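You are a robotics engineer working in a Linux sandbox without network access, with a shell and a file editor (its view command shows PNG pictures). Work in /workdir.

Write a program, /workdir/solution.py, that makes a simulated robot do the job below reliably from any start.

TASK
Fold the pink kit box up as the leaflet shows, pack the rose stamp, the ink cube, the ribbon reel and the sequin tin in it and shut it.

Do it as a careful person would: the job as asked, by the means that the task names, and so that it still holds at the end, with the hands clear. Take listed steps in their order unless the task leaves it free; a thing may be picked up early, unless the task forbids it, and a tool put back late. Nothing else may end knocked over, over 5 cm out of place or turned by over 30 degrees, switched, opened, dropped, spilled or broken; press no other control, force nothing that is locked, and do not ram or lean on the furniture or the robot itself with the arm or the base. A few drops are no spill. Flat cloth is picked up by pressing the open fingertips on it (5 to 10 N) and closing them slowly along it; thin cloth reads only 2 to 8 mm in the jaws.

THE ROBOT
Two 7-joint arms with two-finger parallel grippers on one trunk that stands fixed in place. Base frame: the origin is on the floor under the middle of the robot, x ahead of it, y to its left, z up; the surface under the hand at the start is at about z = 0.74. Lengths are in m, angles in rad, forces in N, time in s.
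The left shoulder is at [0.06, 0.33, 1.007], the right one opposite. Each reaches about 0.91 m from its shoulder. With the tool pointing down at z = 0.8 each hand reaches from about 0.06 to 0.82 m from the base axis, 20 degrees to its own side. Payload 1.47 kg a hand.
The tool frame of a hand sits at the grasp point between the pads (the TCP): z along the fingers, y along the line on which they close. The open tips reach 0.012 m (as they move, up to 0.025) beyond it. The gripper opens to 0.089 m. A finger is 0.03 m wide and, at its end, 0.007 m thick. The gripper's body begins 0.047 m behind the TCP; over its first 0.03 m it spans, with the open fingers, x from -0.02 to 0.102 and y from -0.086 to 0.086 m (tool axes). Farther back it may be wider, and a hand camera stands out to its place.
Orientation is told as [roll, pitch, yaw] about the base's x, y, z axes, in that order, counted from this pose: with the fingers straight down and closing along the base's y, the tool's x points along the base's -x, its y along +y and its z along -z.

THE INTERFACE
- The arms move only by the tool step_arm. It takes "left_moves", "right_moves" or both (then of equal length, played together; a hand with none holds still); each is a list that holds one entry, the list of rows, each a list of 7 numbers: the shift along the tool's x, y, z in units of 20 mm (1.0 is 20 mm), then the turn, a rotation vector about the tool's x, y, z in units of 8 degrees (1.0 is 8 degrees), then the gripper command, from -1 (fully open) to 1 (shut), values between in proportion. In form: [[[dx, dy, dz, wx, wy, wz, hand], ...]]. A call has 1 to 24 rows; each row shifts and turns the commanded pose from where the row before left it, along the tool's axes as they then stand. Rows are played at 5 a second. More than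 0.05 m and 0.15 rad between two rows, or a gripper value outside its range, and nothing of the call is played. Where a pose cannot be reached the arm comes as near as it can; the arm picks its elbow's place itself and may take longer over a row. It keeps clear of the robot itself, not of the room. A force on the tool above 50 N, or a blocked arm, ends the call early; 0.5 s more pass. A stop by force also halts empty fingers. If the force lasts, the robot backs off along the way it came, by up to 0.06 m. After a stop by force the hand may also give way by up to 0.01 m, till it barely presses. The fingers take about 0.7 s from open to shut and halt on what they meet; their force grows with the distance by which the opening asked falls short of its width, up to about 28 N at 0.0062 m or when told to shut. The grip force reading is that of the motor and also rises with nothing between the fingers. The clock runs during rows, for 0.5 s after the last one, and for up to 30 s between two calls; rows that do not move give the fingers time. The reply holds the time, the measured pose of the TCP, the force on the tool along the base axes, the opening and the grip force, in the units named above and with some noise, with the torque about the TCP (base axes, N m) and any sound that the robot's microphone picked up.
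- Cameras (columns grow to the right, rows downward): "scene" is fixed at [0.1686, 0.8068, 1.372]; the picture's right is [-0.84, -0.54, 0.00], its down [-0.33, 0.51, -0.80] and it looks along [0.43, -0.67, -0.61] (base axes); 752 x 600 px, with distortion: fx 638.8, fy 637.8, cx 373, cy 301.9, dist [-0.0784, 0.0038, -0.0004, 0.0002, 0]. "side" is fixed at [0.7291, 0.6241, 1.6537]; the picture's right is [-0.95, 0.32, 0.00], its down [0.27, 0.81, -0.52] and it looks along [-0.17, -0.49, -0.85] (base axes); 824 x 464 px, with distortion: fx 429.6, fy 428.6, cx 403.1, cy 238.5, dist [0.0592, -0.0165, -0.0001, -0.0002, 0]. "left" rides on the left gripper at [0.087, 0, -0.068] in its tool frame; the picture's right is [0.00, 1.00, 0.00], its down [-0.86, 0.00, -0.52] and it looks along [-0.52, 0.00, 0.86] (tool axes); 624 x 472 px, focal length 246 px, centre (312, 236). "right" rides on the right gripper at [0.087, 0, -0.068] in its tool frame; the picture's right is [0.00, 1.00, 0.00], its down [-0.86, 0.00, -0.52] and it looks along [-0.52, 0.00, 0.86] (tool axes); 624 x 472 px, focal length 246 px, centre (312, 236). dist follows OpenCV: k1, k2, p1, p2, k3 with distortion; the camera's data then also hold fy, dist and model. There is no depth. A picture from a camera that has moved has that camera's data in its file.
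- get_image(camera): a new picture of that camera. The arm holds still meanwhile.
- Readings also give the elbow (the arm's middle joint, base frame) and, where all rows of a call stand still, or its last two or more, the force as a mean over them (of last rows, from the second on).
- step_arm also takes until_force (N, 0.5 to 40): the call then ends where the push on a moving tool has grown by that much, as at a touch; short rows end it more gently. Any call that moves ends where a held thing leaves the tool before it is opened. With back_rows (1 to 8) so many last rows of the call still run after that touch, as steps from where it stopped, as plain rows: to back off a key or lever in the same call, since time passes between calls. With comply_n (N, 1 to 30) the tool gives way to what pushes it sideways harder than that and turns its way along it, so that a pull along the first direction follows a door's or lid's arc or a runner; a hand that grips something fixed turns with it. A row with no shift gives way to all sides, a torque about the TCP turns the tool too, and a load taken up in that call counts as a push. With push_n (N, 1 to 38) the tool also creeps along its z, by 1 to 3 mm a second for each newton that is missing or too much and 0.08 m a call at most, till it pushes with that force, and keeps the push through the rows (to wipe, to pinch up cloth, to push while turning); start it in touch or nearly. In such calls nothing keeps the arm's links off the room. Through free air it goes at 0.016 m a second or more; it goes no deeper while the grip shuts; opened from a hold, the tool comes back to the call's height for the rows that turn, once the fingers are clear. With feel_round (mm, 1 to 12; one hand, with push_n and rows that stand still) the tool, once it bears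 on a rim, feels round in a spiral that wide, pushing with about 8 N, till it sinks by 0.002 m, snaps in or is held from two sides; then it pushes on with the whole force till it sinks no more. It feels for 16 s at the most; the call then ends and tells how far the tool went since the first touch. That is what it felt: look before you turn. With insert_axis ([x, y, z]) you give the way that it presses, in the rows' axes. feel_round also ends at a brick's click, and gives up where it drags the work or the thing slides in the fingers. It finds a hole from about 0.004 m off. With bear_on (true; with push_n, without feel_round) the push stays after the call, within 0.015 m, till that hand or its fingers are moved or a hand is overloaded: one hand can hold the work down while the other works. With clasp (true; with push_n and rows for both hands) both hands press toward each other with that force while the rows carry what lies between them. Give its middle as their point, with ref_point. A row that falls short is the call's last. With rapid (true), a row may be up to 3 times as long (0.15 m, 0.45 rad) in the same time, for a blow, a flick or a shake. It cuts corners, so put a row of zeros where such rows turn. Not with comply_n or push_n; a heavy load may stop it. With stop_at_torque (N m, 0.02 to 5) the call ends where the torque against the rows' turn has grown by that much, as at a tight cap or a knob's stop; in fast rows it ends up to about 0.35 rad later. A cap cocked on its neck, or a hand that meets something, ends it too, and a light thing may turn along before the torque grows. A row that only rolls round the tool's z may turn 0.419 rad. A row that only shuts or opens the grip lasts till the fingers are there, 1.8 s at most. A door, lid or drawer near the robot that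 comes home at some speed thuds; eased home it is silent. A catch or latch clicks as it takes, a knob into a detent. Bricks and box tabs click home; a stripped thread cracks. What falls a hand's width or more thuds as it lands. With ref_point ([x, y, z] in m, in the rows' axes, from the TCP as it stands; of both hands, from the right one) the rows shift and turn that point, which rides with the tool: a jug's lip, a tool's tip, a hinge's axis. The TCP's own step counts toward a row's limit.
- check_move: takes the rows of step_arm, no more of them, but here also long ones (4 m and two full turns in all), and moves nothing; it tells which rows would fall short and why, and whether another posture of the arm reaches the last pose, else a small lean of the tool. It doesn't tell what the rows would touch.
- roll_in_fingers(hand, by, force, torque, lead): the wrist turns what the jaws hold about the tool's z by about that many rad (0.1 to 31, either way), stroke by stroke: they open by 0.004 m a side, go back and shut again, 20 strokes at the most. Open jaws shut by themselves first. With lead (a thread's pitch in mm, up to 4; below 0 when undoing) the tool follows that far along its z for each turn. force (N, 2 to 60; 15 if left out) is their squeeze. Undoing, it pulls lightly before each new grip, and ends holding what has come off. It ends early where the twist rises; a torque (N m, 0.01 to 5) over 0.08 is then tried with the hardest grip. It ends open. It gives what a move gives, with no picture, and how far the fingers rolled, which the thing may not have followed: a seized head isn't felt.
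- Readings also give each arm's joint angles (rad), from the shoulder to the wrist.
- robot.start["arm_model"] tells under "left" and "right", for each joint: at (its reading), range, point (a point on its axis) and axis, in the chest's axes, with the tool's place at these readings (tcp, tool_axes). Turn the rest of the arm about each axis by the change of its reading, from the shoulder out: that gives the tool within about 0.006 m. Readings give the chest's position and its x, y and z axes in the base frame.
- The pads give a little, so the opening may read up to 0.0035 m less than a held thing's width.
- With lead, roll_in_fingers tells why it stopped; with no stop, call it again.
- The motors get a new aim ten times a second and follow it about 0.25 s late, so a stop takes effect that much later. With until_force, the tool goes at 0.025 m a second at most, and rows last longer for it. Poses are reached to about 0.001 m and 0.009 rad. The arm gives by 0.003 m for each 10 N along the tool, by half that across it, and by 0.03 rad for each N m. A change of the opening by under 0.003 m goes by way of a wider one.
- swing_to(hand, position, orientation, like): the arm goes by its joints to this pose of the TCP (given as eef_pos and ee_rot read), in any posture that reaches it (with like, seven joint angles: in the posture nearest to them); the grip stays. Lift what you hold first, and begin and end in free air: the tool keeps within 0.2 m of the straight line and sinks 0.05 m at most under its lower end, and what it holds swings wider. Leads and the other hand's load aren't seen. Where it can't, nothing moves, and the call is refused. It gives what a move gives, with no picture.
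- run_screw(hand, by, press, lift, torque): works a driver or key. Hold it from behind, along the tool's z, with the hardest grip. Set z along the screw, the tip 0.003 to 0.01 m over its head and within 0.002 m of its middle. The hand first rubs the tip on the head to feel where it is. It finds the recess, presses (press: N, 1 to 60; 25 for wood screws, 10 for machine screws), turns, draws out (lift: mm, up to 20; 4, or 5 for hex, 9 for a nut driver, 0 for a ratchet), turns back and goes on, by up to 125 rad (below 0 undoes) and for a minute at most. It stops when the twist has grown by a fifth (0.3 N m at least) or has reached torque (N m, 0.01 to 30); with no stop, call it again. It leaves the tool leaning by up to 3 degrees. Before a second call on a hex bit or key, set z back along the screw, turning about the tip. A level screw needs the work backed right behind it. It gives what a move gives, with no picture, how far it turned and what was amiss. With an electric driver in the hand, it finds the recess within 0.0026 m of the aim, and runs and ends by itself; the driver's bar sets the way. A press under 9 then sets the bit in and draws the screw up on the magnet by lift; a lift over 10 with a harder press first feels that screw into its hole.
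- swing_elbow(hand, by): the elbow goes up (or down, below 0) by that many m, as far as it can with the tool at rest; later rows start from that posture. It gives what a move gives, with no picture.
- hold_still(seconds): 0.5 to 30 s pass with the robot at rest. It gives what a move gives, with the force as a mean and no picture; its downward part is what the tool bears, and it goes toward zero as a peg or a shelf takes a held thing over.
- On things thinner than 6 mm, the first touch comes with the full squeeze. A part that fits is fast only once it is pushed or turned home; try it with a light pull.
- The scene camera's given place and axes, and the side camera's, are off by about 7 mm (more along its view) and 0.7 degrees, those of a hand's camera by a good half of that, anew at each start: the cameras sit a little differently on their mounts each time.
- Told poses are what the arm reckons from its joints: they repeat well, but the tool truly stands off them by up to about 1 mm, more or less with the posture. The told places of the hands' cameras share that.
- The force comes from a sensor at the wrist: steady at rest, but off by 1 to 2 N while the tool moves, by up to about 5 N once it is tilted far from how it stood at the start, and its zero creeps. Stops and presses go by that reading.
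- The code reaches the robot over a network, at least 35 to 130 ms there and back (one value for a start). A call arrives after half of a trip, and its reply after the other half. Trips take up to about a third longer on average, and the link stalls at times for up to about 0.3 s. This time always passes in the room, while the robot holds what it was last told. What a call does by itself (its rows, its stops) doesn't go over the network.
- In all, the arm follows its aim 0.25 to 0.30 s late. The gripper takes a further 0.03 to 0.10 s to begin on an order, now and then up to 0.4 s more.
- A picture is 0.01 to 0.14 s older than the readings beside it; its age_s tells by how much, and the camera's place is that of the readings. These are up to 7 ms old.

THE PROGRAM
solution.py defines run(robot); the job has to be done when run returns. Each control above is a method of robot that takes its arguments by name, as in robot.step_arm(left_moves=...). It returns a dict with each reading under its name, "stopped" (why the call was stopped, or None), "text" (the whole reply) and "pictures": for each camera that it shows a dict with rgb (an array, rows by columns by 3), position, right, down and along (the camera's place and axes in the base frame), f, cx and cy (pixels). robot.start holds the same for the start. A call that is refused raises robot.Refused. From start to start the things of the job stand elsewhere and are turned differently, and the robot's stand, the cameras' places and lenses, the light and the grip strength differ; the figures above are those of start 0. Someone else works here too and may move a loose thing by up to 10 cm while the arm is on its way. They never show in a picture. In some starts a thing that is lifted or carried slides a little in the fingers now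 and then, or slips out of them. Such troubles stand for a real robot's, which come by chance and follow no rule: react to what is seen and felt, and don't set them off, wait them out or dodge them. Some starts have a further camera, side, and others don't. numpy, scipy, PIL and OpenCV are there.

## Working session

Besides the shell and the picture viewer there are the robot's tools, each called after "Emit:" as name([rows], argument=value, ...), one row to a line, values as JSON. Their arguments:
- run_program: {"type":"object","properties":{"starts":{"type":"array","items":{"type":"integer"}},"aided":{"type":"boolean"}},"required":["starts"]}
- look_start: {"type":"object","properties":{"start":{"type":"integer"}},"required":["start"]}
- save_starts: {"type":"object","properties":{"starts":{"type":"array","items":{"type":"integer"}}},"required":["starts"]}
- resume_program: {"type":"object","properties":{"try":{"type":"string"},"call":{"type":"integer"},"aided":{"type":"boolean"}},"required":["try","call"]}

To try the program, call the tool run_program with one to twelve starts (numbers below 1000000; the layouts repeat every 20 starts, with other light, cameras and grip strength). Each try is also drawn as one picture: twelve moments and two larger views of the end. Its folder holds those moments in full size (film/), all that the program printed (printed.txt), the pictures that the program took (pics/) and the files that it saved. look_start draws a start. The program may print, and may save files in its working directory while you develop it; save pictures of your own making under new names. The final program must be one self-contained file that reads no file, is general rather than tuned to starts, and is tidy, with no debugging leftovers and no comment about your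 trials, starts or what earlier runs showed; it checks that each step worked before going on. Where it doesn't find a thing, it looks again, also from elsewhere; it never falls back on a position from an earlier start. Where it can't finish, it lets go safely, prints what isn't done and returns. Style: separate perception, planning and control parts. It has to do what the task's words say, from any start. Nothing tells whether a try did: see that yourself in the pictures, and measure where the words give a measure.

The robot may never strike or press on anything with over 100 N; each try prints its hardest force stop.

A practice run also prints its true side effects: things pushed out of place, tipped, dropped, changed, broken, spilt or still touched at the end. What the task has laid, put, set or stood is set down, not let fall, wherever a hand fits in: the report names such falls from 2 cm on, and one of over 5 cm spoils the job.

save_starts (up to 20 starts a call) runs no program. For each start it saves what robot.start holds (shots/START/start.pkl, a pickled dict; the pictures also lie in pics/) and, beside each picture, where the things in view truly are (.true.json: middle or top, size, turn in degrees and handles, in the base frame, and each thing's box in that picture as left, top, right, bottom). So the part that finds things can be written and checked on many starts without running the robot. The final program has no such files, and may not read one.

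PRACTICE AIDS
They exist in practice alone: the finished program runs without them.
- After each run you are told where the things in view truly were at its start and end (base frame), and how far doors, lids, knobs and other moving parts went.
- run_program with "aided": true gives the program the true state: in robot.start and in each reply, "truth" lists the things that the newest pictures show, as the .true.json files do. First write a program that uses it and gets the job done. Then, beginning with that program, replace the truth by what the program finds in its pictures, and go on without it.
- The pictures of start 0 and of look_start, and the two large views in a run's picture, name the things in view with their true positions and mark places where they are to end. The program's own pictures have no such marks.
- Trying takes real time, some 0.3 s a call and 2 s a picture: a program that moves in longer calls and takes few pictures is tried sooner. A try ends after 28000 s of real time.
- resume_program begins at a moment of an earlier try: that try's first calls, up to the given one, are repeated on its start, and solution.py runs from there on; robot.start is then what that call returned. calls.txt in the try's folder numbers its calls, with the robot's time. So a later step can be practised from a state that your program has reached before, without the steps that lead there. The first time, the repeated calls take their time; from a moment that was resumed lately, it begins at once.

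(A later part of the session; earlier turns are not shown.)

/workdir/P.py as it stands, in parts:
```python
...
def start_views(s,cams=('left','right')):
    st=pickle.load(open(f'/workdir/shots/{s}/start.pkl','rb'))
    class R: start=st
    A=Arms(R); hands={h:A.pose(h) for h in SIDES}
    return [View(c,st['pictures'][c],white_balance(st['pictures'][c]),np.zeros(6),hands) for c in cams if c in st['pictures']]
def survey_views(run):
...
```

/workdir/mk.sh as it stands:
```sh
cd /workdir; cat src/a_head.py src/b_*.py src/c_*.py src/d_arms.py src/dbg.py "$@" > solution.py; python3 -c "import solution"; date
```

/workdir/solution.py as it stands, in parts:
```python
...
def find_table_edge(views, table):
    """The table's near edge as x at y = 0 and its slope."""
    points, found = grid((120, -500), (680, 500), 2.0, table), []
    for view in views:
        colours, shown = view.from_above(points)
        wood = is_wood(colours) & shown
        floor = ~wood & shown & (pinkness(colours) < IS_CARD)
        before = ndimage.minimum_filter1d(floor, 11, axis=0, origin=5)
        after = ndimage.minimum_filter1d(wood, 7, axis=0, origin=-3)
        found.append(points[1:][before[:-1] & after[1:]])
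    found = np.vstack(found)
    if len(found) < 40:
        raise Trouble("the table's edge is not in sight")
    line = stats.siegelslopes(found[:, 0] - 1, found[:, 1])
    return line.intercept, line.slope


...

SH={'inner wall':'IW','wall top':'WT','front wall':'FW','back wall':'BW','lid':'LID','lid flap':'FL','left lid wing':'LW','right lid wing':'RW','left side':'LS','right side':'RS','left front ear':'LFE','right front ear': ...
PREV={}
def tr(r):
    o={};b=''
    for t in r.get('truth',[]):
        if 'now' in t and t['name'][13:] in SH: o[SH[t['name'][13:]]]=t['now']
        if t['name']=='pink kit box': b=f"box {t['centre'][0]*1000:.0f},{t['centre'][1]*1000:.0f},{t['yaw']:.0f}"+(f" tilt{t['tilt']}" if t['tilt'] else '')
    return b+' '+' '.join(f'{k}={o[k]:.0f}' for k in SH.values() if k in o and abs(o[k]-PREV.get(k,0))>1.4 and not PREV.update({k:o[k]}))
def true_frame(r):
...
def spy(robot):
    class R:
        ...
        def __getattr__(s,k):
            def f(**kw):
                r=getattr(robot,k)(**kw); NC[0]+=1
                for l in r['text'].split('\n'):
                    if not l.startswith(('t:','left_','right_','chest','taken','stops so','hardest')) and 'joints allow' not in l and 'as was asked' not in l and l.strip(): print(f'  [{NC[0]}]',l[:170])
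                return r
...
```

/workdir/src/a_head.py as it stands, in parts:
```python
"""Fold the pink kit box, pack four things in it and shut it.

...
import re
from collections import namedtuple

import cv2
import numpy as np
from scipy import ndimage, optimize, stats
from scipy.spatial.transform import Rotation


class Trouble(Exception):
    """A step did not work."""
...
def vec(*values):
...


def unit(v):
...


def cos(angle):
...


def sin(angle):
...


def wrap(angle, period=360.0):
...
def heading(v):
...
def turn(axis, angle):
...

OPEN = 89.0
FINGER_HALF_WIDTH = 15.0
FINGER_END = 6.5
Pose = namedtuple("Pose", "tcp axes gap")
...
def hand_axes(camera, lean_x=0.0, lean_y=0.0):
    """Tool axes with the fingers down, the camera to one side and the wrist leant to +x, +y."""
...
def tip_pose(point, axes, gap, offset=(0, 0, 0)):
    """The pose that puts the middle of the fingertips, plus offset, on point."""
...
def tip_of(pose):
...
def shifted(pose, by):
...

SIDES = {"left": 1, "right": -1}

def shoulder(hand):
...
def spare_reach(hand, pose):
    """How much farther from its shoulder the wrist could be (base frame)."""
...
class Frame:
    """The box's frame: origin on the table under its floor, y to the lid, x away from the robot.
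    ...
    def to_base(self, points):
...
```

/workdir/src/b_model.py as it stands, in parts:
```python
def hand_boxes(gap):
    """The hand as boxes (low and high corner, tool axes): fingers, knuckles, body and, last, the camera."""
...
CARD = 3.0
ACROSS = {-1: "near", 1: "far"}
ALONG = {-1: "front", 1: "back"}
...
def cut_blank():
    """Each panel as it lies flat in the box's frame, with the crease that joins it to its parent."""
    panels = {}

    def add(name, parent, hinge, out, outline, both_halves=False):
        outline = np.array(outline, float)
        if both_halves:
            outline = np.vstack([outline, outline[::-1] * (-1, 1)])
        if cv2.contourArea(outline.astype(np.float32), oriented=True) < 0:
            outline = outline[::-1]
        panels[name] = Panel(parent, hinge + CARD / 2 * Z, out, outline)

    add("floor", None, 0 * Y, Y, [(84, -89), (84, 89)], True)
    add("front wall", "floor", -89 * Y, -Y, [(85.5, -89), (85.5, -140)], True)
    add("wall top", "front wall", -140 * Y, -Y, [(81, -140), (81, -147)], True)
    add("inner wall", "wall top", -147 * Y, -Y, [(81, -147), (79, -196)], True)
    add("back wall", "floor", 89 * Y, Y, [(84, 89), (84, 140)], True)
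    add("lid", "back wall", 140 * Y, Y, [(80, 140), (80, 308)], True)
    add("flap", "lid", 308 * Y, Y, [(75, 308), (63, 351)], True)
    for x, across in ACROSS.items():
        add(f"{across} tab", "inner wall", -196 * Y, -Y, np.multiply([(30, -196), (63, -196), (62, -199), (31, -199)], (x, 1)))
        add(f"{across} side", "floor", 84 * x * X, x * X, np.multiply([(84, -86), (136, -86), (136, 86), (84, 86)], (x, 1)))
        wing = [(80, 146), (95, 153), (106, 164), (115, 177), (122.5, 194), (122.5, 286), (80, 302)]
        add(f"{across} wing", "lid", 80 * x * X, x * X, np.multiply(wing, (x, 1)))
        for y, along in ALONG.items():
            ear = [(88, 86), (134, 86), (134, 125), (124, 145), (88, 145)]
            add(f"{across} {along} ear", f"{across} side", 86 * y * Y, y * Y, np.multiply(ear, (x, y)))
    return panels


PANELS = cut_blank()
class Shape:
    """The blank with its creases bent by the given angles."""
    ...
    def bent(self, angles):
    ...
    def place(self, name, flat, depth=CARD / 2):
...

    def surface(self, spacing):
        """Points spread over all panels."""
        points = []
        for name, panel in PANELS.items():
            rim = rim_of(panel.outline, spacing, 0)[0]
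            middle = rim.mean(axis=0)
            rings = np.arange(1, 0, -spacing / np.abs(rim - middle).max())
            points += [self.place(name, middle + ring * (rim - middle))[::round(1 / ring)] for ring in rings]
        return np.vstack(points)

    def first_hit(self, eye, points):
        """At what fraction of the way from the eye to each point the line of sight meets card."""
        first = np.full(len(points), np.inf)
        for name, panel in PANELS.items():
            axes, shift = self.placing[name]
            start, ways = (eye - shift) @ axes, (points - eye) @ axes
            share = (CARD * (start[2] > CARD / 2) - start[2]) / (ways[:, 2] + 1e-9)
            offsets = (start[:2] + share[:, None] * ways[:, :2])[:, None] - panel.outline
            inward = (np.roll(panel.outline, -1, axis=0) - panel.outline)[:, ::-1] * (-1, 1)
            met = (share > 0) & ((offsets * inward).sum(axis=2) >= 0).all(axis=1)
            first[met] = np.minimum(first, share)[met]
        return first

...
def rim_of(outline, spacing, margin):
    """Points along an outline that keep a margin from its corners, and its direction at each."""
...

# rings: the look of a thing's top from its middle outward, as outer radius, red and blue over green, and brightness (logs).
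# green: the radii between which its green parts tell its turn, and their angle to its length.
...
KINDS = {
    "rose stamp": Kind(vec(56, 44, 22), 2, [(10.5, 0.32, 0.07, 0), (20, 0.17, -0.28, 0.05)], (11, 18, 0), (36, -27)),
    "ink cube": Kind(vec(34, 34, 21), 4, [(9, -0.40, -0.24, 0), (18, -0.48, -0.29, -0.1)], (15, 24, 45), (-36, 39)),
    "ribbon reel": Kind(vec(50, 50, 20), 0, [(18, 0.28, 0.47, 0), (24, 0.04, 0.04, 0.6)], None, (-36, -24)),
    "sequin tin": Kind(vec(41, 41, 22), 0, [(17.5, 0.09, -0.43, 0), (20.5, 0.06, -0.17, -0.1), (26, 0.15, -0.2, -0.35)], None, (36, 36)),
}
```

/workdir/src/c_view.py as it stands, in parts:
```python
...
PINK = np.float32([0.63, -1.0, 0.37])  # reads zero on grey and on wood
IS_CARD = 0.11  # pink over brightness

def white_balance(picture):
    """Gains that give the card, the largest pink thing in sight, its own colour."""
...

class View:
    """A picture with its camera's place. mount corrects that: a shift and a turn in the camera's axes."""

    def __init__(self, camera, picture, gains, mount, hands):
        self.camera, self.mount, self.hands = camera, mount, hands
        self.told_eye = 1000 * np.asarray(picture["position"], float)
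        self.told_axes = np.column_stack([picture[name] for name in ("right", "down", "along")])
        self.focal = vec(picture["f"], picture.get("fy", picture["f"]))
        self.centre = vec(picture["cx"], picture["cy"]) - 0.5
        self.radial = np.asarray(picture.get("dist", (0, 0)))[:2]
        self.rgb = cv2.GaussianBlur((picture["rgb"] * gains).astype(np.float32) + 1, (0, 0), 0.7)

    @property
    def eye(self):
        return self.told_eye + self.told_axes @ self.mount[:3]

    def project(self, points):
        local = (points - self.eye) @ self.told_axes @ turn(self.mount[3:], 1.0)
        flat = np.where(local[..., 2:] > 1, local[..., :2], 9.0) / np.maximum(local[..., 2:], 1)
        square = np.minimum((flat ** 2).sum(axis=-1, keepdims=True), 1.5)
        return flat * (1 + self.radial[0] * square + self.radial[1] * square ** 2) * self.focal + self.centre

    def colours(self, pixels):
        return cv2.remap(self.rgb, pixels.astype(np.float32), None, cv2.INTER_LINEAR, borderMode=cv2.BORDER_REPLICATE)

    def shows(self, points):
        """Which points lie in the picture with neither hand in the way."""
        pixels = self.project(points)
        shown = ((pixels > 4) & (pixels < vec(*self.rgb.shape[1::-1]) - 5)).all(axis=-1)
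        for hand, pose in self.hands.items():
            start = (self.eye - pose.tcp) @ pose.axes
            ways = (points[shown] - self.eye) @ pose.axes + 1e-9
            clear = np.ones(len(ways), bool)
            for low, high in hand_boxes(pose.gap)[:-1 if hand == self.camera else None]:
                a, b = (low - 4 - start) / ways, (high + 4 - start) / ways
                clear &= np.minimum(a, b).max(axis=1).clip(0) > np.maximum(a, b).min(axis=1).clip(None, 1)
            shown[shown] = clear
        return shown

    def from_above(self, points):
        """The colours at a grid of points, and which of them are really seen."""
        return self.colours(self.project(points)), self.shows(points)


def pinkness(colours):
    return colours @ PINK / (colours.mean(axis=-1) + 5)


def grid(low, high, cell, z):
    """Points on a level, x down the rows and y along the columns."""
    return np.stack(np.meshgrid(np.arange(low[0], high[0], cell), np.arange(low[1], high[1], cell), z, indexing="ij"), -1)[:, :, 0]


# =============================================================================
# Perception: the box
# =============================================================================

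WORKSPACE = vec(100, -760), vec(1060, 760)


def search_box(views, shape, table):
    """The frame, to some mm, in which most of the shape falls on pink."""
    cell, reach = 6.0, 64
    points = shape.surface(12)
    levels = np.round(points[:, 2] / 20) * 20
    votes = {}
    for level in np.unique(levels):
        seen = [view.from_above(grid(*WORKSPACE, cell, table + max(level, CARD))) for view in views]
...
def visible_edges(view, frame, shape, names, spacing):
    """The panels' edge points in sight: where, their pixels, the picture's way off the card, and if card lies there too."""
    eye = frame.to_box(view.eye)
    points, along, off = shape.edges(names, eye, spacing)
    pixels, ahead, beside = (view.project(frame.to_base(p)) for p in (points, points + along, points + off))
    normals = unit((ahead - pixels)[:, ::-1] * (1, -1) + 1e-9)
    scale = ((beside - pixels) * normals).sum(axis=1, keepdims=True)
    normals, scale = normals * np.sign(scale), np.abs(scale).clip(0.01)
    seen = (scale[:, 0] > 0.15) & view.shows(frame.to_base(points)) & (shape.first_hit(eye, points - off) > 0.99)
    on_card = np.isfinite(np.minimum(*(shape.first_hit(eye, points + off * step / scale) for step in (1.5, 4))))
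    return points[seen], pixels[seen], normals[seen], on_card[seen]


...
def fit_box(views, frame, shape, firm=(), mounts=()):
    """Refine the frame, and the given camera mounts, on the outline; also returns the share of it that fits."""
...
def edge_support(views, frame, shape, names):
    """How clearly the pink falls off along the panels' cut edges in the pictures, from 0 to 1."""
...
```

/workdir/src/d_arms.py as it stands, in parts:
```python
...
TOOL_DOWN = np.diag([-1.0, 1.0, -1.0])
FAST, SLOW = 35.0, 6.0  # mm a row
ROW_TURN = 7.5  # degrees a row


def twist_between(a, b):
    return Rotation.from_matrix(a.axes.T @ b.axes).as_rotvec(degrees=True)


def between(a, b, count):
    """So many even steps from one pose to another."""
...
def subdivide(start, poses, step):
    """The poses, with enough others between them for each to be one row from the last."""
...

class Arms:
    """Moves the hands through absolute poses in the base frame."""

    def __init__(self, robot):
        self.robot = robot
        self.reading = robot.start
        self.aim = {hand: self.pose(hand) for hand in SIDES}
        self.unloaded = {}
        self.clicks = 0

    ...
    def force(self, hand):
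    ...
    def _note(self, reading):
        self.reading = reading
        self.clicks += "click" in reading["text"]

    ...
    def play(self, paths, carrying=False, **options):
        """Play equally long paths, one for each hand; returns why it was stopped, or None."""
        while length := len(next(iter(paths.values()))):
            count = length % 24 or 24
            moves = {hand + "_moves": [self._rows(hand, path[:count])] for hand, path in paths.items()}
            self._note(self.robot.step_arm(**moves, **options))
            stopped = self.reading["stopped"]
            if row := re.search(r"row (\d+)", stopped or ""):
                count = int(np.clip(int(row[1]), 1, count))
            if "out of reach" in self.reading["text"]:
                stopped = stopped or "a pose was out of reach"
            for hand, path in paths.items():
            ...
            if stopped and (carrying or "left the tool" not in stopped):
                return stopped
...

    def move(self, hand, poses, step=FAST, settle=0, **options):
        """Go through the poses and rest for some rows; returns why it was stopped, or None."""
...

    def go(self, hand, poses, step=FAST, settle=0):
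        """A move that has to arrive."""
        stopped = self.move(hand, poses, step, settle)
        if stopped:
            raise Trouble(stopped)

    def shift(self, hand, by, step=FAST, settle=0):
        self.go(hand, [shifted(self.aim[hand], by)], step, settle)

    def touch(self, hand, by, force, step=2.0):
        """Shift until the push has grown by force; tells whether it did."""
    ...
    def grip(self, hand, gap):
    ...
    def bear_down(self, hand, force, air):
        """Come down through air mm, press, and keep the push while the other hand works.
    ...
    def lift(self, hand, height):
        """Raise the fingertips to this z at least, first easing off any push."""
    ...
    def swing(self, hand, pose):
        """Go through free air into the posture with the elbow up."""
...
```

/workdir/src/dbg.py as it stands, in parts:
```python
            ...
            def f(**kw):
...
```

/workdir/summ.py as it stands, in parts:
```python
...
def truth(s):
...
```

```bash
cd /workdir
./py - <<'E'
import re
def sub(path, old, new):
    s=open(path).read(); assert s.count(old)==1,(path,old,s.count(old)); open(path,'w').write(s.replace(old,new))
sub('src/a_head.py','from scipy import ndimage, optimize, stats\n','from scipy import ndimage, optimize, stats\nfrom scipy.spatial import cKDTree\n')
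sub('src/a_head.py','from collections import namedtuple\n','from collections import namedtuple\nfrom functools import partial\nfrom itertools import product\n')
sub('src/a_head.py','''OPEN = 89.0
''','''def grid(low, high, cell, z):
    """Points on a level, x down the rows and y along the columns."""
    x, y = np.meshgrid(np.arange(low[0], high[0], cell), np.arange(low[1], high[1], cell), indexing="ij")
    return np.dstack([x, y, np.full(x.shape, z)])


def distance_in_plan(points, others):
    """How far each point is from the nearest of the others, as seen from above."""
    return cKDTree(others[:, :2]).query(points[..., :2])[0]


def crossing(start, ways, low, high):
    """Where lines enter and leave a box with these corners, in lengths of their ways."""
    a, b = (low - start) / (ways + 1e-9), (high - start) / (ways + 1e-9)
    return np.minimum(a, b).max(axis=-1), np.maximum(a, b).min(axis=-1)


OPEN = 89.0
''')
s=open('src/a_head.py').read().replace('to_box','to_local'); open('src/a_head.py','w').write(s)
s=open('src/c_view.py').read().replace('to_box','to_local')
a=s.index('class View:'); b=s.index('def pinkness')
s=s[:a]+'''class View:
    """A picture with its camera's place. mount corrects that: a shift and a turn in the camera's axes."""

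    BLOCK = 4  # pixels

    def __init__(self, camera, picture, gains, mount, hands):
        self.mount = mount
        self.told_eye = 1000 * np.asarray(picture["position"], float)
        self.told_axes = np.column_stack([picture[name] for name in ("right", "down", "along")])
        self.focal = vec(picture["f"], picture.get("fy", picture["f"]))
        self.centre = vec(picture["cx"], picture["cy"]) - 0.5
        self.radial = np.asarray(picture.get("dist", (0, 0)))[:2]
        self.rgb = cv2.GaussianBlur((picture["rgb"] * gains).astype(np.float32) + 1, (0, 0), 0.7)
        self.clear = self._blocks_clear_of(hands, camera)

    def _blocks_clear_of(self, hands, camera):
        blocks = grid((1.5, 1.5), self.rgb.shape[1::-1], self.BLOCK, 1.0)
        rays = (blocks - [*self.centre, 0]) / [*self.focal, 1] @ self.told_axes.T
        clear = np.ones(rays.shape[:2], bool)
        for hand, pose in hands.items():
            for low, high in hand_boxes(pose.gap)[:-1 if hand == camera else None]:
                enter, leave = crossing((self.eye - pose.tcp) @ pose.axes, rays @ pose.axes, low - 4, high + 4)
                clear &= enter.clip(0) > leave
        return np.pad(clear[1:-1, 1:-1], 1)

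    @property
    def eye(self):
        return self.told_eye + self.told_axes @ self.mount[:3]

    def project(self, points):
        local = (points - self.eye) @ (self.told_axes @ turn(self.mount[3:], 1.0))
        flat = np.where(local[..., 2:] > 1, local[..., :2], 9.0) / np.maximum(local[..., 2:], 1)
        square = np.minimum((flat ** 2).sum(axis=-1, keepdims=True), 1.5)
        return flat * (1 + self.radial[0] * square + self.radial[1] * square ** 2) * self.focal + self.centre

    def colours(self, pixels):
        return cv2.remap(self.rgb, pixels.astype(np.float32), None, cv2.INTER_LINEAR, borderMode=cv2.BORDER_REPLICATE)

    def shows(self, pixels):
        """Which pixels lie in the picture with neither hand in the way."""
        blocks = (pixels // self.BLOCK).clip(0, vec(*self.clear.shape) - 1).astype(int)
        return self.clear[blocks[..., 0], blocks[..., 1]]

    def from_above(self, points):
        """The colours at a grid of points, and which of them are really seen."""
        pixels = self.project(points)
        return self.colours(pixels), self.shows(pixels)


'''+s[b:]
a=s.index('def grid(low'); b=s.index('# ====',a)
s=s[:a]+'''def tint(colours):
    """Red over green, blue over green and brightness, as logarithms."""
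    red, green, blue = np.moveaxis(np.log(colours + 8), -1, 0)
    return np.stack([red - green, blue - green, green], axis=-1)


def is_wood(colours):
    return (np.abs(tint(colours)[..., 1] + 0.28) < 0.16) & (np.abs(pinkness(colours)) < 0.06)


'''+s[b:]
s=s.replace('view.shows(frame.to_base(points))','view.shows(pixels)')
open('src/c_view.py','w').write(s)
sub('src/b_model.py','(17.5, 0.09, -0.43, 0), (20.5, 0.06, -0.17, -0.1), (26, 0.15, -0.2, -0.35)','(17.5, 0.09, -0.42, 0), (20.5, 0.05, -0.14, -0.1), (26, 0.15, -0.19, -0.33)')
E
cat > src/c_zz.py <<'E'
# =============================================================================
# Perception: the table and the things on it
# =============================================================================

Spot = namedtuple("Spot", "place yaw")  # of a thing: the middle of its underside and the heading of its length


def body_of(name, spot):
    """Points over a thing's top and round its sides."""
    kind = KINDS[name]
    rays = np.array([turn(Z, angle) @ X for angle in range(0, 360, 15)])
    rim = rays / np.abs(rays).max(axis=1, keepdims=True) if kind.symmetry else rays
    points = np.vstack([rim / 2 + Z, rim / 2 + Z / 2, rim[::2] / 4 + Z]) * kind.size
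    return points @ turn(Z, spot.yaw).T + spot.place


def match_rings(view, kind, points, cell):
    """The point of a grid whose surroundings are most like a thing's top, and how unlike it they still are."""
    weights = vec(1, 1, 0.5)
    colours, shown = view.from_above(points)
    tints = tint(colours) * weights
    layers = np.dstack([tints, (tints ** 2).sum(axis=-1) - 3 * shown]).astype(np.float32)
    reach = int(kind.rings[-1][0] / cell) + 1
    radius = cell * np.hypot(*np.mgrid[-reach:reach + 1, -reach:reach + 1])
    inner, errors, spreads = 0 * radius, [], []
    for outer, *expected in kind.rings:
        disc = np.clip((outer - radius) / cell + 0.5, 0, 1)
        mean = cv2.filter2D(layers, -1, (disc - inner) / (disc - inner).sum(), borderType=cv2.BORDER_CONSTANT)
        errors.append(mean[..., :3] - expected * weights)
        spreads.append(mean[..., 3] + 3 - (mean[..., :3] ** 2).sum(axis=-1))
        inner = disc
    errors -= np.mean(errors, axis=0) * (0, 0, 1)
    mismatch = (errors ** 2).sum(axis=-1).mean(axis=0) + 0.1 * np.mean(spreads, axis=0)
    return points.reshape(-1, 3)[mismatch.argmin()], np.sqrt(mismatch.min())


def turn_of(view, kind, top):
    """The heading of a thing's length, from where the green on its top lies."""
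    inner, outer, offset = kind.green
    around = grid((-outer, -outer), (outer + 0.1, outer + 0.1), 0.5, 0.0)
    green = (view.from_above(top + around)[0] @ vec(-1, 1.1, 0)).clip(0) ** 2
    around = around @ (1, 1j, 0)
    ring = (np.abs(around) > inner) & (np.abs(around) < outer)
    phase = np.angle(np.sum(green * ring * np.exp(1j * kind.symmetry * np.angle(around))), deg=True)
    return phase / kind.symmetry - offset


def find_thing(views, kind, low, high, level):
    """The spot within these bounds where the thing stands on this level, or None."""
    points = grid(low, high, 2.0, level + kind.size[2])
    top, mismatch, view = min(((*match_rings(view, kind, points, 2.0), view) for view in views), key=lambda m: m[1])
    if mismatch > 0.11:
        return None
    top, _ = match_rings(view, kind, grid(top - 34, top + 34, 0.5, top[2]), 0.5)
    return Spot(top - kind.size[2] * Z, turn_of(view, kind, top) if kind.symmetry else 0.0)


def find_table_edge(views, height):
    """A frame on the table's near edge, with y along it."""
    points, found = grid((120, -500), (680, 500), 2.0, height), []
    for view in views:
        colours, shown = view.from_above(points)
        wood = is_wood(colours) & shown
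        floor = ~wood & shown & (pinkness(colours) < IS_CARD)
        before = ndimage.minimum_filter1d(floor, 11, axis=0, origin=5)
        after = ndimage.minimum_filter1d(wood, 7, axis=0, origin=-3)
        found.append(points[1:][before[:-1] & after[1:]])
    found = np.vstack(found)
    if len(found) < 40:
        raise Trouble("the table's edge is not in sight")
    line = stats.siegelslopes(found[:, 0] - 1, found[:, 1])
    return Frame([line.intercept, 0, height], -np.degrees(np.arctan(line.slope)), 1)


class Table:
    """The table's edge, its bare places, and the tall and the low objects that are no part of the job."""

    CELL = 4.0

    def __init__(self, views, height, card, things):
        self.frame = find_table_edge(views, height)
        points = grid(*WORKSPACE, self.CELL, height)
        seen = [view.from_above(points) for view in views]
        bare = np.any([is_wood(colours) & shown for colours, shown in seen], axis=0)
        to_things = distance_in_plan(points, things)
        bare |= (distance_in_plan(points, card) < 10) | (to_things < 45)
        on_top = self.frame.to_local(points)[..., 0] > 12
        foreign = ndimage.binary_opening(np.any([shown for _, shown in seen], axis=0) & on_top & ~bare)
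        labels = ndimage.label(foreign)[0]
        large = np.bincount(labels.ravel())[labels] * self.CELL ** 2 > 100 ** 2
        rim = foreign & ~ndimage.binary_erosion(foreign)
        self.tall = np.vstack([points[rim & large][::2] + z * Z for z in range(10, 280, 30)])
        self.low = np.vstack([points[rim & ~large & (to_things > 90)][::2] + z * Z for z in (10, 35, 60)])
        room = self.CELL * ndimage.distance_transform_edt(ndimage.binary_closing(bare) & on_top)
        self.roomy = points[::2, ::2][room[::2, ::2] > 70]


class Scene:
    """What is known of the box, the things and the table."""

    def __init__(self):
        self.frame, self.table = None, None
        self.shape, self.firm = Shape({}), ()
        self.things = {}

    @property
    def height(self):
        return self.frame.origin[2]

    def angle(self, panel):
        return self.shape.angles.get(panel, 0.0)

    def expect(self, angles):
        self.shape = self.shape.bent(angles)

    def track_box(self, views):
        """Update the box's frame, looking all over if it is not where it was; tells whether it was seen."""
        frame, share = fit_box(views, self.frame, self.shape, self.firm)
        if share < 0.75:
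            anew = fit_box(views, search_box(views, self.shape, self.height), self.shape, self.firm)
            if anew[0].lid_side == frame.lid_side and anew[1] > share + 0.1:
                frame, share = anew
        if share > 0.55:
            self.frame = frame
        return share > 0.55

    def measure(self, views, panel, angles, riders=()):
        """Update a panel's angle to the one at which its edges, and those of panels that ride on it, show best."""
        support = [edge_support(views, self.frame, self.shape.bent({panel: angle}), [panel, *riders]) for angle in angles]
        self.expect({panel: float(angles[np.argmax(ndimage.gaussian_filter1d(support, 1))])})
        return self.angle(panel)

    def spot(self, views, name, within=None):
        """Update a thing's spot, looking within so many mm of the last one or all over; tells whether it was seen."""
        last = self.things[name].place if within else None
        found = find_thing(views, KINDS[name], *((last - within, last + within) if within else WORKSPACE), self.height)
        if found and np.abs(self.frame.to_local(found.place)).max() < 80:
            found = find_thing(views, KINDS[name], found.place - 40, found.place + 40, self.height + CARD) or found
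        if found:
            self.things[name] = found
        return found is not None

    def fits_inside(self, name, spot, margin=0.0):
        corners = self.frame.to_local(body_of(name, spot))[:, :2]
        return np.abs(corners - INSIDE_MIDDLE).max() < INSIDE_HALF - margin

    def obstacles(self, but=None):
        """Points on everything low that stands up from the table."""
        card = self.shape.surface(8)
        things = [body_of(name, spot) for name, spot in self.things.items() if name != but]
        return np.vstack([self.frame.to_base(card[card[:, 2] > 3 * CARD]), *things, self.table.low])


E
./py - <<'E'
s=open('src/b_model.py').read()
s=s.replace('''ACROSS = {-1''','''INSIDE_MIDDLE, INSIDE_HALF = vec(0, 1.5), 71.0  # the floor that stays free of wings and flap
ACROSS = {-1''',1)
open('src/b_model.py','w').write(s)
E
cat > v/a.py <<'E'
from P import *
for run,s in (('043_start29',9),('043_start37',17),('043_start25',5),('043_start30',10)):
    t0=time.time(); V,f,q=survey_views(run); S=Scene(); S.frame=f; T=truth(s); t1=time.time()
    for n in KINDS:
        ok=S.spot(V[:10],n)
        print(n,ok and ((S.things[n].place[:2]-np.array(T[n]['centre'][:2])*1000), KINDS[n].symmetry and round(wrap(S.things[n].yaw-T[n]['yaw'],360/KINDS[n].symmetry),1)),end='; ')
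    t2=time.time()
    tb=Table(V[:10],S.height,f.to_base(S.shape.surface(8)),np.array([p.place for p in S.things.values()]))
    print('\n',q,tb.frame.origin,tb.frame.yaw,len(tb.tall),len(tb.low),len(tb.roomy),t1-t0,t2-t1,time.time()-t2)
for n in list(KINDS)[:2]:
    E=[]
    for s in range(20):
        T=truth(s); c=np.array(T[n]['centre'])*1000; p=find_thing(start_views(s),KINDS[n],c-60,c+60,740.)
        if p: E.append(wrap(p.yaw-T[n]['yaw'],360/KINDS[n].symmetry))
    print(n,np.round(E))
print([ (round(e.origin[0]),round(e.yaw,1)) for e in (find_table_edge(start_views(s,('left','right','scene')),740.) for s in range(20))])
E
./py v/a.py 2>&1 | sed 's/np.float64//g'
```

```text
rose stamp (array([-1.5, -5. ]), (55.0)); ink cube (array([0.5, 0. ]), (-0.2)); ribbon reel (array([-0.5, -3.5]), 0); sequin tin (array([0.5, 0. ]), 0); 
 0.9714587737843552 [396.67   0.   739.34] -0.2664900760584054 3213 183 4330 1.942924976348877 7.247005939483643 0.30919313430786133
rose stamp (array([0., 1.]), (-2.6)); ink cube (array([-1.5, -0.5]), (-1.0)); ribbon reel (array([ 1.5, -1.5]), 0); sequin tin (array([2. , 0.5]), 0); 
 0.9778002018163471 [349.     0.   740.14] -0.0 5067 366 4426 2.027433156967163 7.421510696411133 0.3400118350982666
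rose stamp (array([-1. , -2.5]), (-10.4)); ink cube (array([3. , 2.5]), (-0.5)); ribbon reel (array([0., 0.]), 0); sequin tin (array([2.5, 0.5]), 0); 
 0.9656084656084656 [298.31   0.   739.54] -0.23675807190710965 6354 234 5577 1.8737893104553223 7.236647605895996 0.3123435974121094
rose stamp (array([1.5, 2.5]), (-9.0)); ink cube (array([-1.5, -1. ]), (-0.4)); ribbon reel (array([1.5, 0. ]), 0); sequin tin (array([0.5, 2.5]), 0); 
 0.9765698219306467 [397.     0.   739.74] -0.0 2943 420 4286 1.9009957313537598 7.429179668426514 0.34447503089904785
rose stamp [ -7. -11.   0.   9.   7. -23.  -4.   8.  -2. -14.  -9.  -0.  86.  -4.  -6.  21.  -7.   0.]
ink cube [-1. -1.  0. -1.  0. -1.  1.  1. -1. -0. -1. -0.  0. -2.  0. -0.]
[(398, (0.7)), (445, (-0.0)), (299, (-0.3)), (390, (-0.5)), (287, (-0.0)), (291, (-0.0)), (355, (0.0)), (450, (-0.0)), (285, (-0.0)), (401, (-0.0)), (391, (-0.0)), (297, (-0.0)), (450, (0.0)), (339, (0.0)), (399, (-0.0)), (349, (0.0)), (351, (0.0)), (353, (0.0)), (441, (-0.0)), (351, (0.0))]
```

```bash
cd /workdir && cat > v/a.py <<'E'
from P import *
import P
D=[]
for n in list(KINDS)[:2]:
    for s in range(20):
        T=truth(s); c=np.array(T[n]['centre'])*1000
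        for v in start_views(s):
            p=find_thing([v],KINDS[n],c-60,c+60,740.)
            if p: D.append((n,v,p.place+KINDS[n].size[2]*Z,T[n]['yaw']))
def t_of(view,kind,top,w,pw,rad):
    inner, outer, offset = kind.green
    if kind.symmetry==2: inner,outer=rad
    around = grid((-outer, -outer), (outer + 0.1, outer + 0.1), 0.5, 0.0)
    green = (view.from_above(top + around)[0] @ vec(*w)).clip(0) ** pw
    around = around @ (1, 1j, 0)
    ring = (np.abs(around) > inner) & (np.abs(around) < outer)
    return np.angle(np.sum(green * ring * np.exp(1j * kind.symmetry * np.angle(around))), deg=True)/ kind.symmetry - offset
for w,pw,rad in (((-1,.7,.7),1,(11,18)),((-1,.7,.7),2,(11,18)),((-1,.7,.7),2,(8,17)),((-1,.8,.55),2,(8,17))):
  for n in list(KINDS)[:2]:
    print(w,pw,rad,np.round([wrap(t_of(v,KINDS[n],top,w,pw,rad)-y,360/KINDS[n].symmetry) for m,v,top,y in D if m==n]).astype(int))
E
./py v/a.py 2>&1 | sed 's/np.float64//g'
```

```text
(-1, 0.7, 0.7) 1 (11, 18) [ 1  2  1  2  1  2  1  6 -2  2  3  0 -5  3  1  0  0 -1  1  2  1]
(-1, 0.7, 0.7) 1 (11, 18) [-1 -1 -3  0 -1  0  0  0  0 -1 -1  0  0  0  1 -1  0  0]
(-1, 0.7, 0.7) 2 (11, 18) [ 7  3  2  2  3  3  3  7 -2  4  5  0 -5  5  2  0  0 -1  3  2  1]
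(-1, 0.7, 0.7) 2 (11, 18) [-1 -1 -3  0 -1  0  0  0  0 -1 -1  0  0  0  0 -1  0  0]
(-1, 0.7, 0.7) 2 (8, 17) [10  4 -2  1  2  6  3 -7 -1 11  7  1 -7 12  1 -5  1  1  4  3  1]
(-1, 0.7, 0.7) 2 (8, 17) [-1 -1 -3  0 -1  0  0  0  0 -1 -1  0  0  0  0 -1  0  0]
(-1, 0.8, 0.55) 2 (8, 17) [ 11   4  -2   0   2   7   3 -10  -1  12   7   1  -7  14   1  -6   0   0   4   3   1]
(-1, 0.8, 0.55) 2 (8, 17) [-1 -1 -3  0 -1  0  0  1  1 -1 -1  0  0  0  0 -1  0  0]
```

```bash
cd /workdir && git init -q . 2>/dev/null; mv src/c_view.py src/c1_view.py; mv src/c_zz.py src/c2_scene.py; cat > ed.py <<'E'
def sub(path, old, new):
    path='/workdir/src/'+path; s=open(path).read(); assert s.count(old)==1,(path,old[:60],s.count(old)); open(path,'w').write(s.replace(old,new))
def cut(path, a, b, new):
    "replace from the start of a up to (not including) b"
    path='/workdir/src/'+path; s=open(path).read(); assert s.count(a)==1,(path,a,s.count(a)); i=s.index(a); j=s.index(b,i+1) if b else len(s); open(path,'w').write(s[:i]+new+s[j:])
E
./py - <<'E'
from ed import *
sub('c2_scene.py','''    green = (view.from_above(top + around)[0] @ vec(-1, 1.1, 0)).clip(0) ** 2
''','''    green = (view.from_above(top + around)[0] @ GREEN).clip(0)
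''')
sub('c1_view.py','''IS_CARD = 0.11''','''GREEN = np.float32([-1.0, 0.7, 0.7])  # reads near zero on pink and on wood
IS_CARD = 0.11''')
cut('b_model.py','    def surface(self','    def first_hit','''    def surface(self, spacing):
        """Points spread over all panels."""
        return np.vstack([self.place(name, fill(panel.outline, spacing)) for name, panel in PANELS.items()])

''')
sub('b_model.py','''# rings: the look''','''def fill(outline, spacing):
    """Points on and within a convex outline."""
    rim = rim_of(outline, spacing, 0)[0]
    middle = rim.mean(axis=0)
    rings = np.arange(1, 0.01, -spacing / np.abs(rim - middle).max())
    return np.vstack([(middle + ring * (rim - middle))[::round(1 / ring)] for ring in rings])


# rings: the look''')
s=open('src/d_arms.py').read()
a=s.index('def twist_between'); b=s.index('class Arms')
block=s[a:b]; s=s[:a]+s[b:]
s=s.replace('FAST, SLOW = 35.0, 6.0  # mm a row\nROW_TURN = 7.5  # degrees a row\n','FAST = 35.0  # mm a row\n')
open('src/d_arms.py','w').write(s)
sub('a_head.py','SIDES = {"left"','ROW_TURN = 7.5  # degrees a row\n\n\n'+block+'SIDES = {"left"')
sub('d_arms.py','self.clicks += "click" in reading["text"]','self.clicks += reading["text"].count("click")')
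sub('d_arms.py','''    def go(self, hand, poses, step=FAST, settle=0):
        """A move that has to arrive."""
        stopped = self.move(hand, poses, step, settle)
        if stopped:
            raise Trouble(stopped)

    def shift(self, hand, by, step=FAST, settle=0):
        self.go(hand, [shifted(self.aim[hand], by)], step, settle)
''','''    def go(self, hand, poses, step=FAST, settle=0, **options):
        """A move that has to arrive."""
        self.together({hand: poses}, step, settle, **options)

    def together(self, poses, step=FAST, settle=0, **options):
        """Take each hand through its poses, all at once; they have to arrive."""
        paths = {hand: subdivide(self.aim[hand], poses[hand], step) for hand in poses}
        rows = max(map(len, paths.values())) + settle
        stopped = self.play({hand: path + path[-1:] * (rows - len(path)) for hand, path in paths.items()}, **options)
        if stopped:
            raise Trouble(stopped)

    def wait(self, seconds):
        if seconds:
            self._note(self.robot.hold_still(seconds=seconds))
''')
E
cat > src/c3_plan.py <<'E'
# =============================================================================
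# Planning: ways through the room, grasps and places (base frame)
# =============================================================================

def roll_of(hand, pose):
    """How far the wrist has turned the camera from the arm's own heading."""
    return wrap(heading(pose.axes[:, 0]) - heading(pose.tcp - shoulder(hand)))


def reachable(hand, pose):
    return abs(roll_of(hand, pose)) < 145 and min(spare_reach(hand, shifted(pose, z * Z)) for z in (0, 80)) > 8


def clearance(pose, points):
    """About how far the hand is from the nearest of the points, up to 30 mm."""
    local = (points - pose.tcp) @ pose.axes
    local = local[np.abs(local[:, :2]).max(axis=1) < 150, None]
    low, high = hand_boxes(pose.gap).swapaxes(0, 1)
    return np.maximum(low - local, local - high).max(axis=-1).min(initial=30)


def lift_needed(pose, points, margin, load=()):
    """How far the hand and its load must rise to be above all the points by the margin."""
    local = (points[np.abs(points - pose.tcp)[:, :2].max(axis=1) < 170] - pose.tcp) @ pose.axes
    low, high = np.array([*hand_boxes(pose.gap), *load]).swapaxes(0, 1)
    enter, leave = crossing(local[:, None], -Z @ pose.axes, low - margin, high + margin)
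    return leave[enter < leave].max(initial=0)


def lookout(edge, hand, y=320, z=230, camera=90):
    """A pose over the hand's own half of the table."""
    side = SIDES[hand]
    return edge.pose(tip_pose([100, side * y, z], hand_axes(turn(Z, side * camera) @ X), OPEN))


def wrist_turn(hand, start, end):
    """Poses, a row apart, that turn the hand from one attitude to another the way round that its wrist allows."""
    middle = between(start, end, 2)[0]
    rolls = [roll_of(hand, start), roll_of(hand, end)]
    if np.ptp(rolls) > 150:
        middle = middle._replace(axes=hand_axes(turn(Z, heading(middle.tcp - shoulder(hand)) + np.mean(rolls)) @ X))
    return subdivide(start, [middle, end], np.inf)


def plan_route(scene, hand, start, end, cruise, held=None):
    """Poses from straight over start to straight over end. A held thing goes round what is high, so as to stay low."""
    points, load = (scene.obstacles(but=held.name), [held.load]) if held else (scene.obstacles(), [])
    turning = wrist_turn(hand, start, end)

    def route(vias, turn_first):
        corners = np.array([start.tcp, *map(scene.frame.to_base, vias), end.tcp]) * (X + Y)
        lengths = np.r_[0, np.cumsum(np.linalg.norm(np.diff(corners, axis=0), axis=1))]
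        more = int(lengths[-1] / 22)
        poses = [start] + (turning + [end] * more if turn_first else [start] * more + turning)
        heights = np.linspace(tip_of(start)[2], tip_of(end)[2], len(poses)).clip(scene.height + cruise)
        places = np.transpose([np.interp(np.linspace(0, lengths[-1], len(poses)), lengths, c) for c in corners.T])
        poses = [pose._replace(tcp=place + (z + pose.tcp[2] - tip_of(pose)[2]) * Z) for pose, place, z in zip(poses, places, heights)]
        lifts = ndimage.maximum_filter1d([lift_needed(pose, points, 13, load) for pose in poses], 3)
        return [shifted(pose, lift * Z) for pose, lift in zip(poses, lifts)]

    def crowding(path):
        return sum(max(0, 10 - clearance(pose, scene.table.tall)) + max(0, 5 - spare_reach(hand, pose)) for pose in path)

    def cost(path):
        return crowding(path) + sum(1 + bool(held) * (tip_of(pose)[2] - scene.height) ** 2 / 1000 for pose in path)

    straight = route([], True)
    if not held and not crowding(straight):
        return straight
    (ax, ay, _), (bx, by, _) = scene.frame.to_local([start.tcp, end.tcp])
    ways = [[], [(ax, by, 0)], [(bx, ay, 0)]] + [[(x, ay, 0), (x, by, 0)] for x in (150, 175)]
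    return min((route(vias, first) for vias in ways for first in (True, False)), key=cost)


class Grasp:
    """A way to hold a thing: the hand's pose, with the pads on it, while it stands at a spot."""

    SLACK = 22.0

    def __init__(self, name, hand, pose, spot):
        self.name, self.hand, self.pose, self.spot, self.width = name, hand, pose, spot, pose.gap
        body = body_of(name, spot)
        local = (np.vstack([body, body - KINDS[name].size * Z / 2]) - pose.tcp) @ pose.axes
        self.load = local.min(axis=0), local.max(axis=0)

    def at(self, spot, gap):
        """The hand's pose while the thing stands at another spot."""
        spin = turn(Z, spot.yaw - self.spot.yaw)
        return Pose(spot.place + spin @ (self.pose.tcp - self.spot.place), spin @ self.pose.axes, gap)


def plan_grasp(scene, name):
    """The grasp within reach that is most upright and has room for the hand."""
    kind, spot = KINDS[name], scene.things[name]
    hand = "left" if spot.place[1] > 0 else "right"
    points = np.vstack([scene.obstacles(but=name), scene.table.tall])
    options = []
    for angle, tilt in product(range(0, 360, 90 if kind.symmetry else 15), range(-40, 41, 5)):
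        axes = turn(Z, spot.yaw + angle) @ hand_axes(X, tilt)
        pose = tip_pose(spot.place + (4 + FINGER_HALF_WIDTH * abs(sin(tilt))) * Z, axes, kind.size[0 if angle % 180 else 1])
        if reachable(hand, pose):
            room = clearance(pose._replace(gap=pose.gap + Grasp.SLACK), points)
            options.append((abs(tilt) + 0.04 * abs(heading(axes[:, 0])) + 0.5 * pose.gap + 3 * max(0, 14 - room), room, pose))
    if not options or (best := min(options, key=lambda option: option[0]))[1] < -3:
        raise Trouble(f"the hand cannot get at the {name}")
    return Grasp(name, hand, best[2], spot)


def plan_slot(scene, grasp):
    """The free spot in the box, nearest to the thing's own corner, where the hand can set it down; or None."""
    kind, frame, points = KINDS[grasp.name], scene.frame, scene.obstacles(but=grasp.name)
    square = frame.yaw + (0 if kind.symmetry else grasp.spot.yaw - heading(grasp.pose.axes[:, 0]))
    options = []
    for yaw in square + np.arange(0, 360, 360 / (kind.symmetry or 8)):
        pose = grasp.at(Spot(frame.to_base([*kind.corner, CARD]), yaw), grasp.width)
        if reachable(grasp.hand, pose):
            toward_other_arm = max(0, SIDES[grasp.hand] * pose.axes[1, 2])
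            awkward = 0.06 * abs(roll_of(grasp.hand, pose)) + 30 * toward_other_arm
            options += [(np.linalg.norm(place[:2] - kind.corner) + awkward, Spot(frame.to_base(place), yaw))
                        for place in grid((-48, -48), (49, 49), 3.0, CARD).reshape(-1, 3)]
    for _, spot in sorted(options, key=lambda option: option[0]):
        if scene.fits_inside(grasp.name, spot, 4) and not lift_needed(grasp.at(spot, grasp.width + 7), points, 5, [grasp.load]):
            return spot
    return None


def plan_aside(scene, grasp, zone):
    """The nearest roomy spot on the table, off the zone, that an upright hand reaches."""
    points = np.vstack([scene.obstacles(but=grasp.name), scene.table.tall])
    places = scene.table.roomy
    places = places[(distance_in_plan(places, zone) > 35 + KINDS[grasp.name].size[0] * 0.7) & (distance_in_plan(places, points) > 60)]
    for place in places[np.argsort(np.linalg.norm(places - grasp.spot.place, axis=1))]:
        spot = grasp.spot._replace(place=place)
        pose, upright = grasp.at(spot, OPEN), Pose(place + 15 * X, hand_axes(X), OPEN)
        if reachable(grasp.hand, pose) and reachable(grasp.hand, upright) and clearance(pose, points) > 10:
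            return spot
    raise Trouble(f"there is no free place for the {grasp.name}")


# =============================================================================
# Planning: bringing the blank to the table's edge, where its near panels overhang
# =============================================================================

FROM_EDGE = 95.0
WORK_ZONE = np.array([(-136, -200), (-40, -255), (40, -255), (180, -165), (180, 165), (130, 300), (65, 360), (-136, 360)], float)


def shove_frames(frame, goal, count):
    """The blank's frames on its way to the goal, as it turns about its middle."""
    middle, frames = 80 * Y, []
    for t in np.linspace(0, 1, count):
        step = Frame(0 * Z, frame.yaw + t * (goal.yaw - frame.yaw), frame.lid_side)
        step.origin = (1 - t) * frame.to_base(middle) + t * goal.to_base(middle) - step.to_base(middle)
        frames.append(step)
    return frames


def room_needed(frame, goal):
    """Points on the table that the blank passes over or the hands need for folding it."""
    flat = Shape({})
    swept = [step.to_base(flat.surface(15)) for step in shove_frames(frame, goal, 10)]
    return np.vstack([*swept, goal.to_base(flat.place("floor", fill(WORK_ZONE, 12)))])


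def in_the_way(scene, zone):
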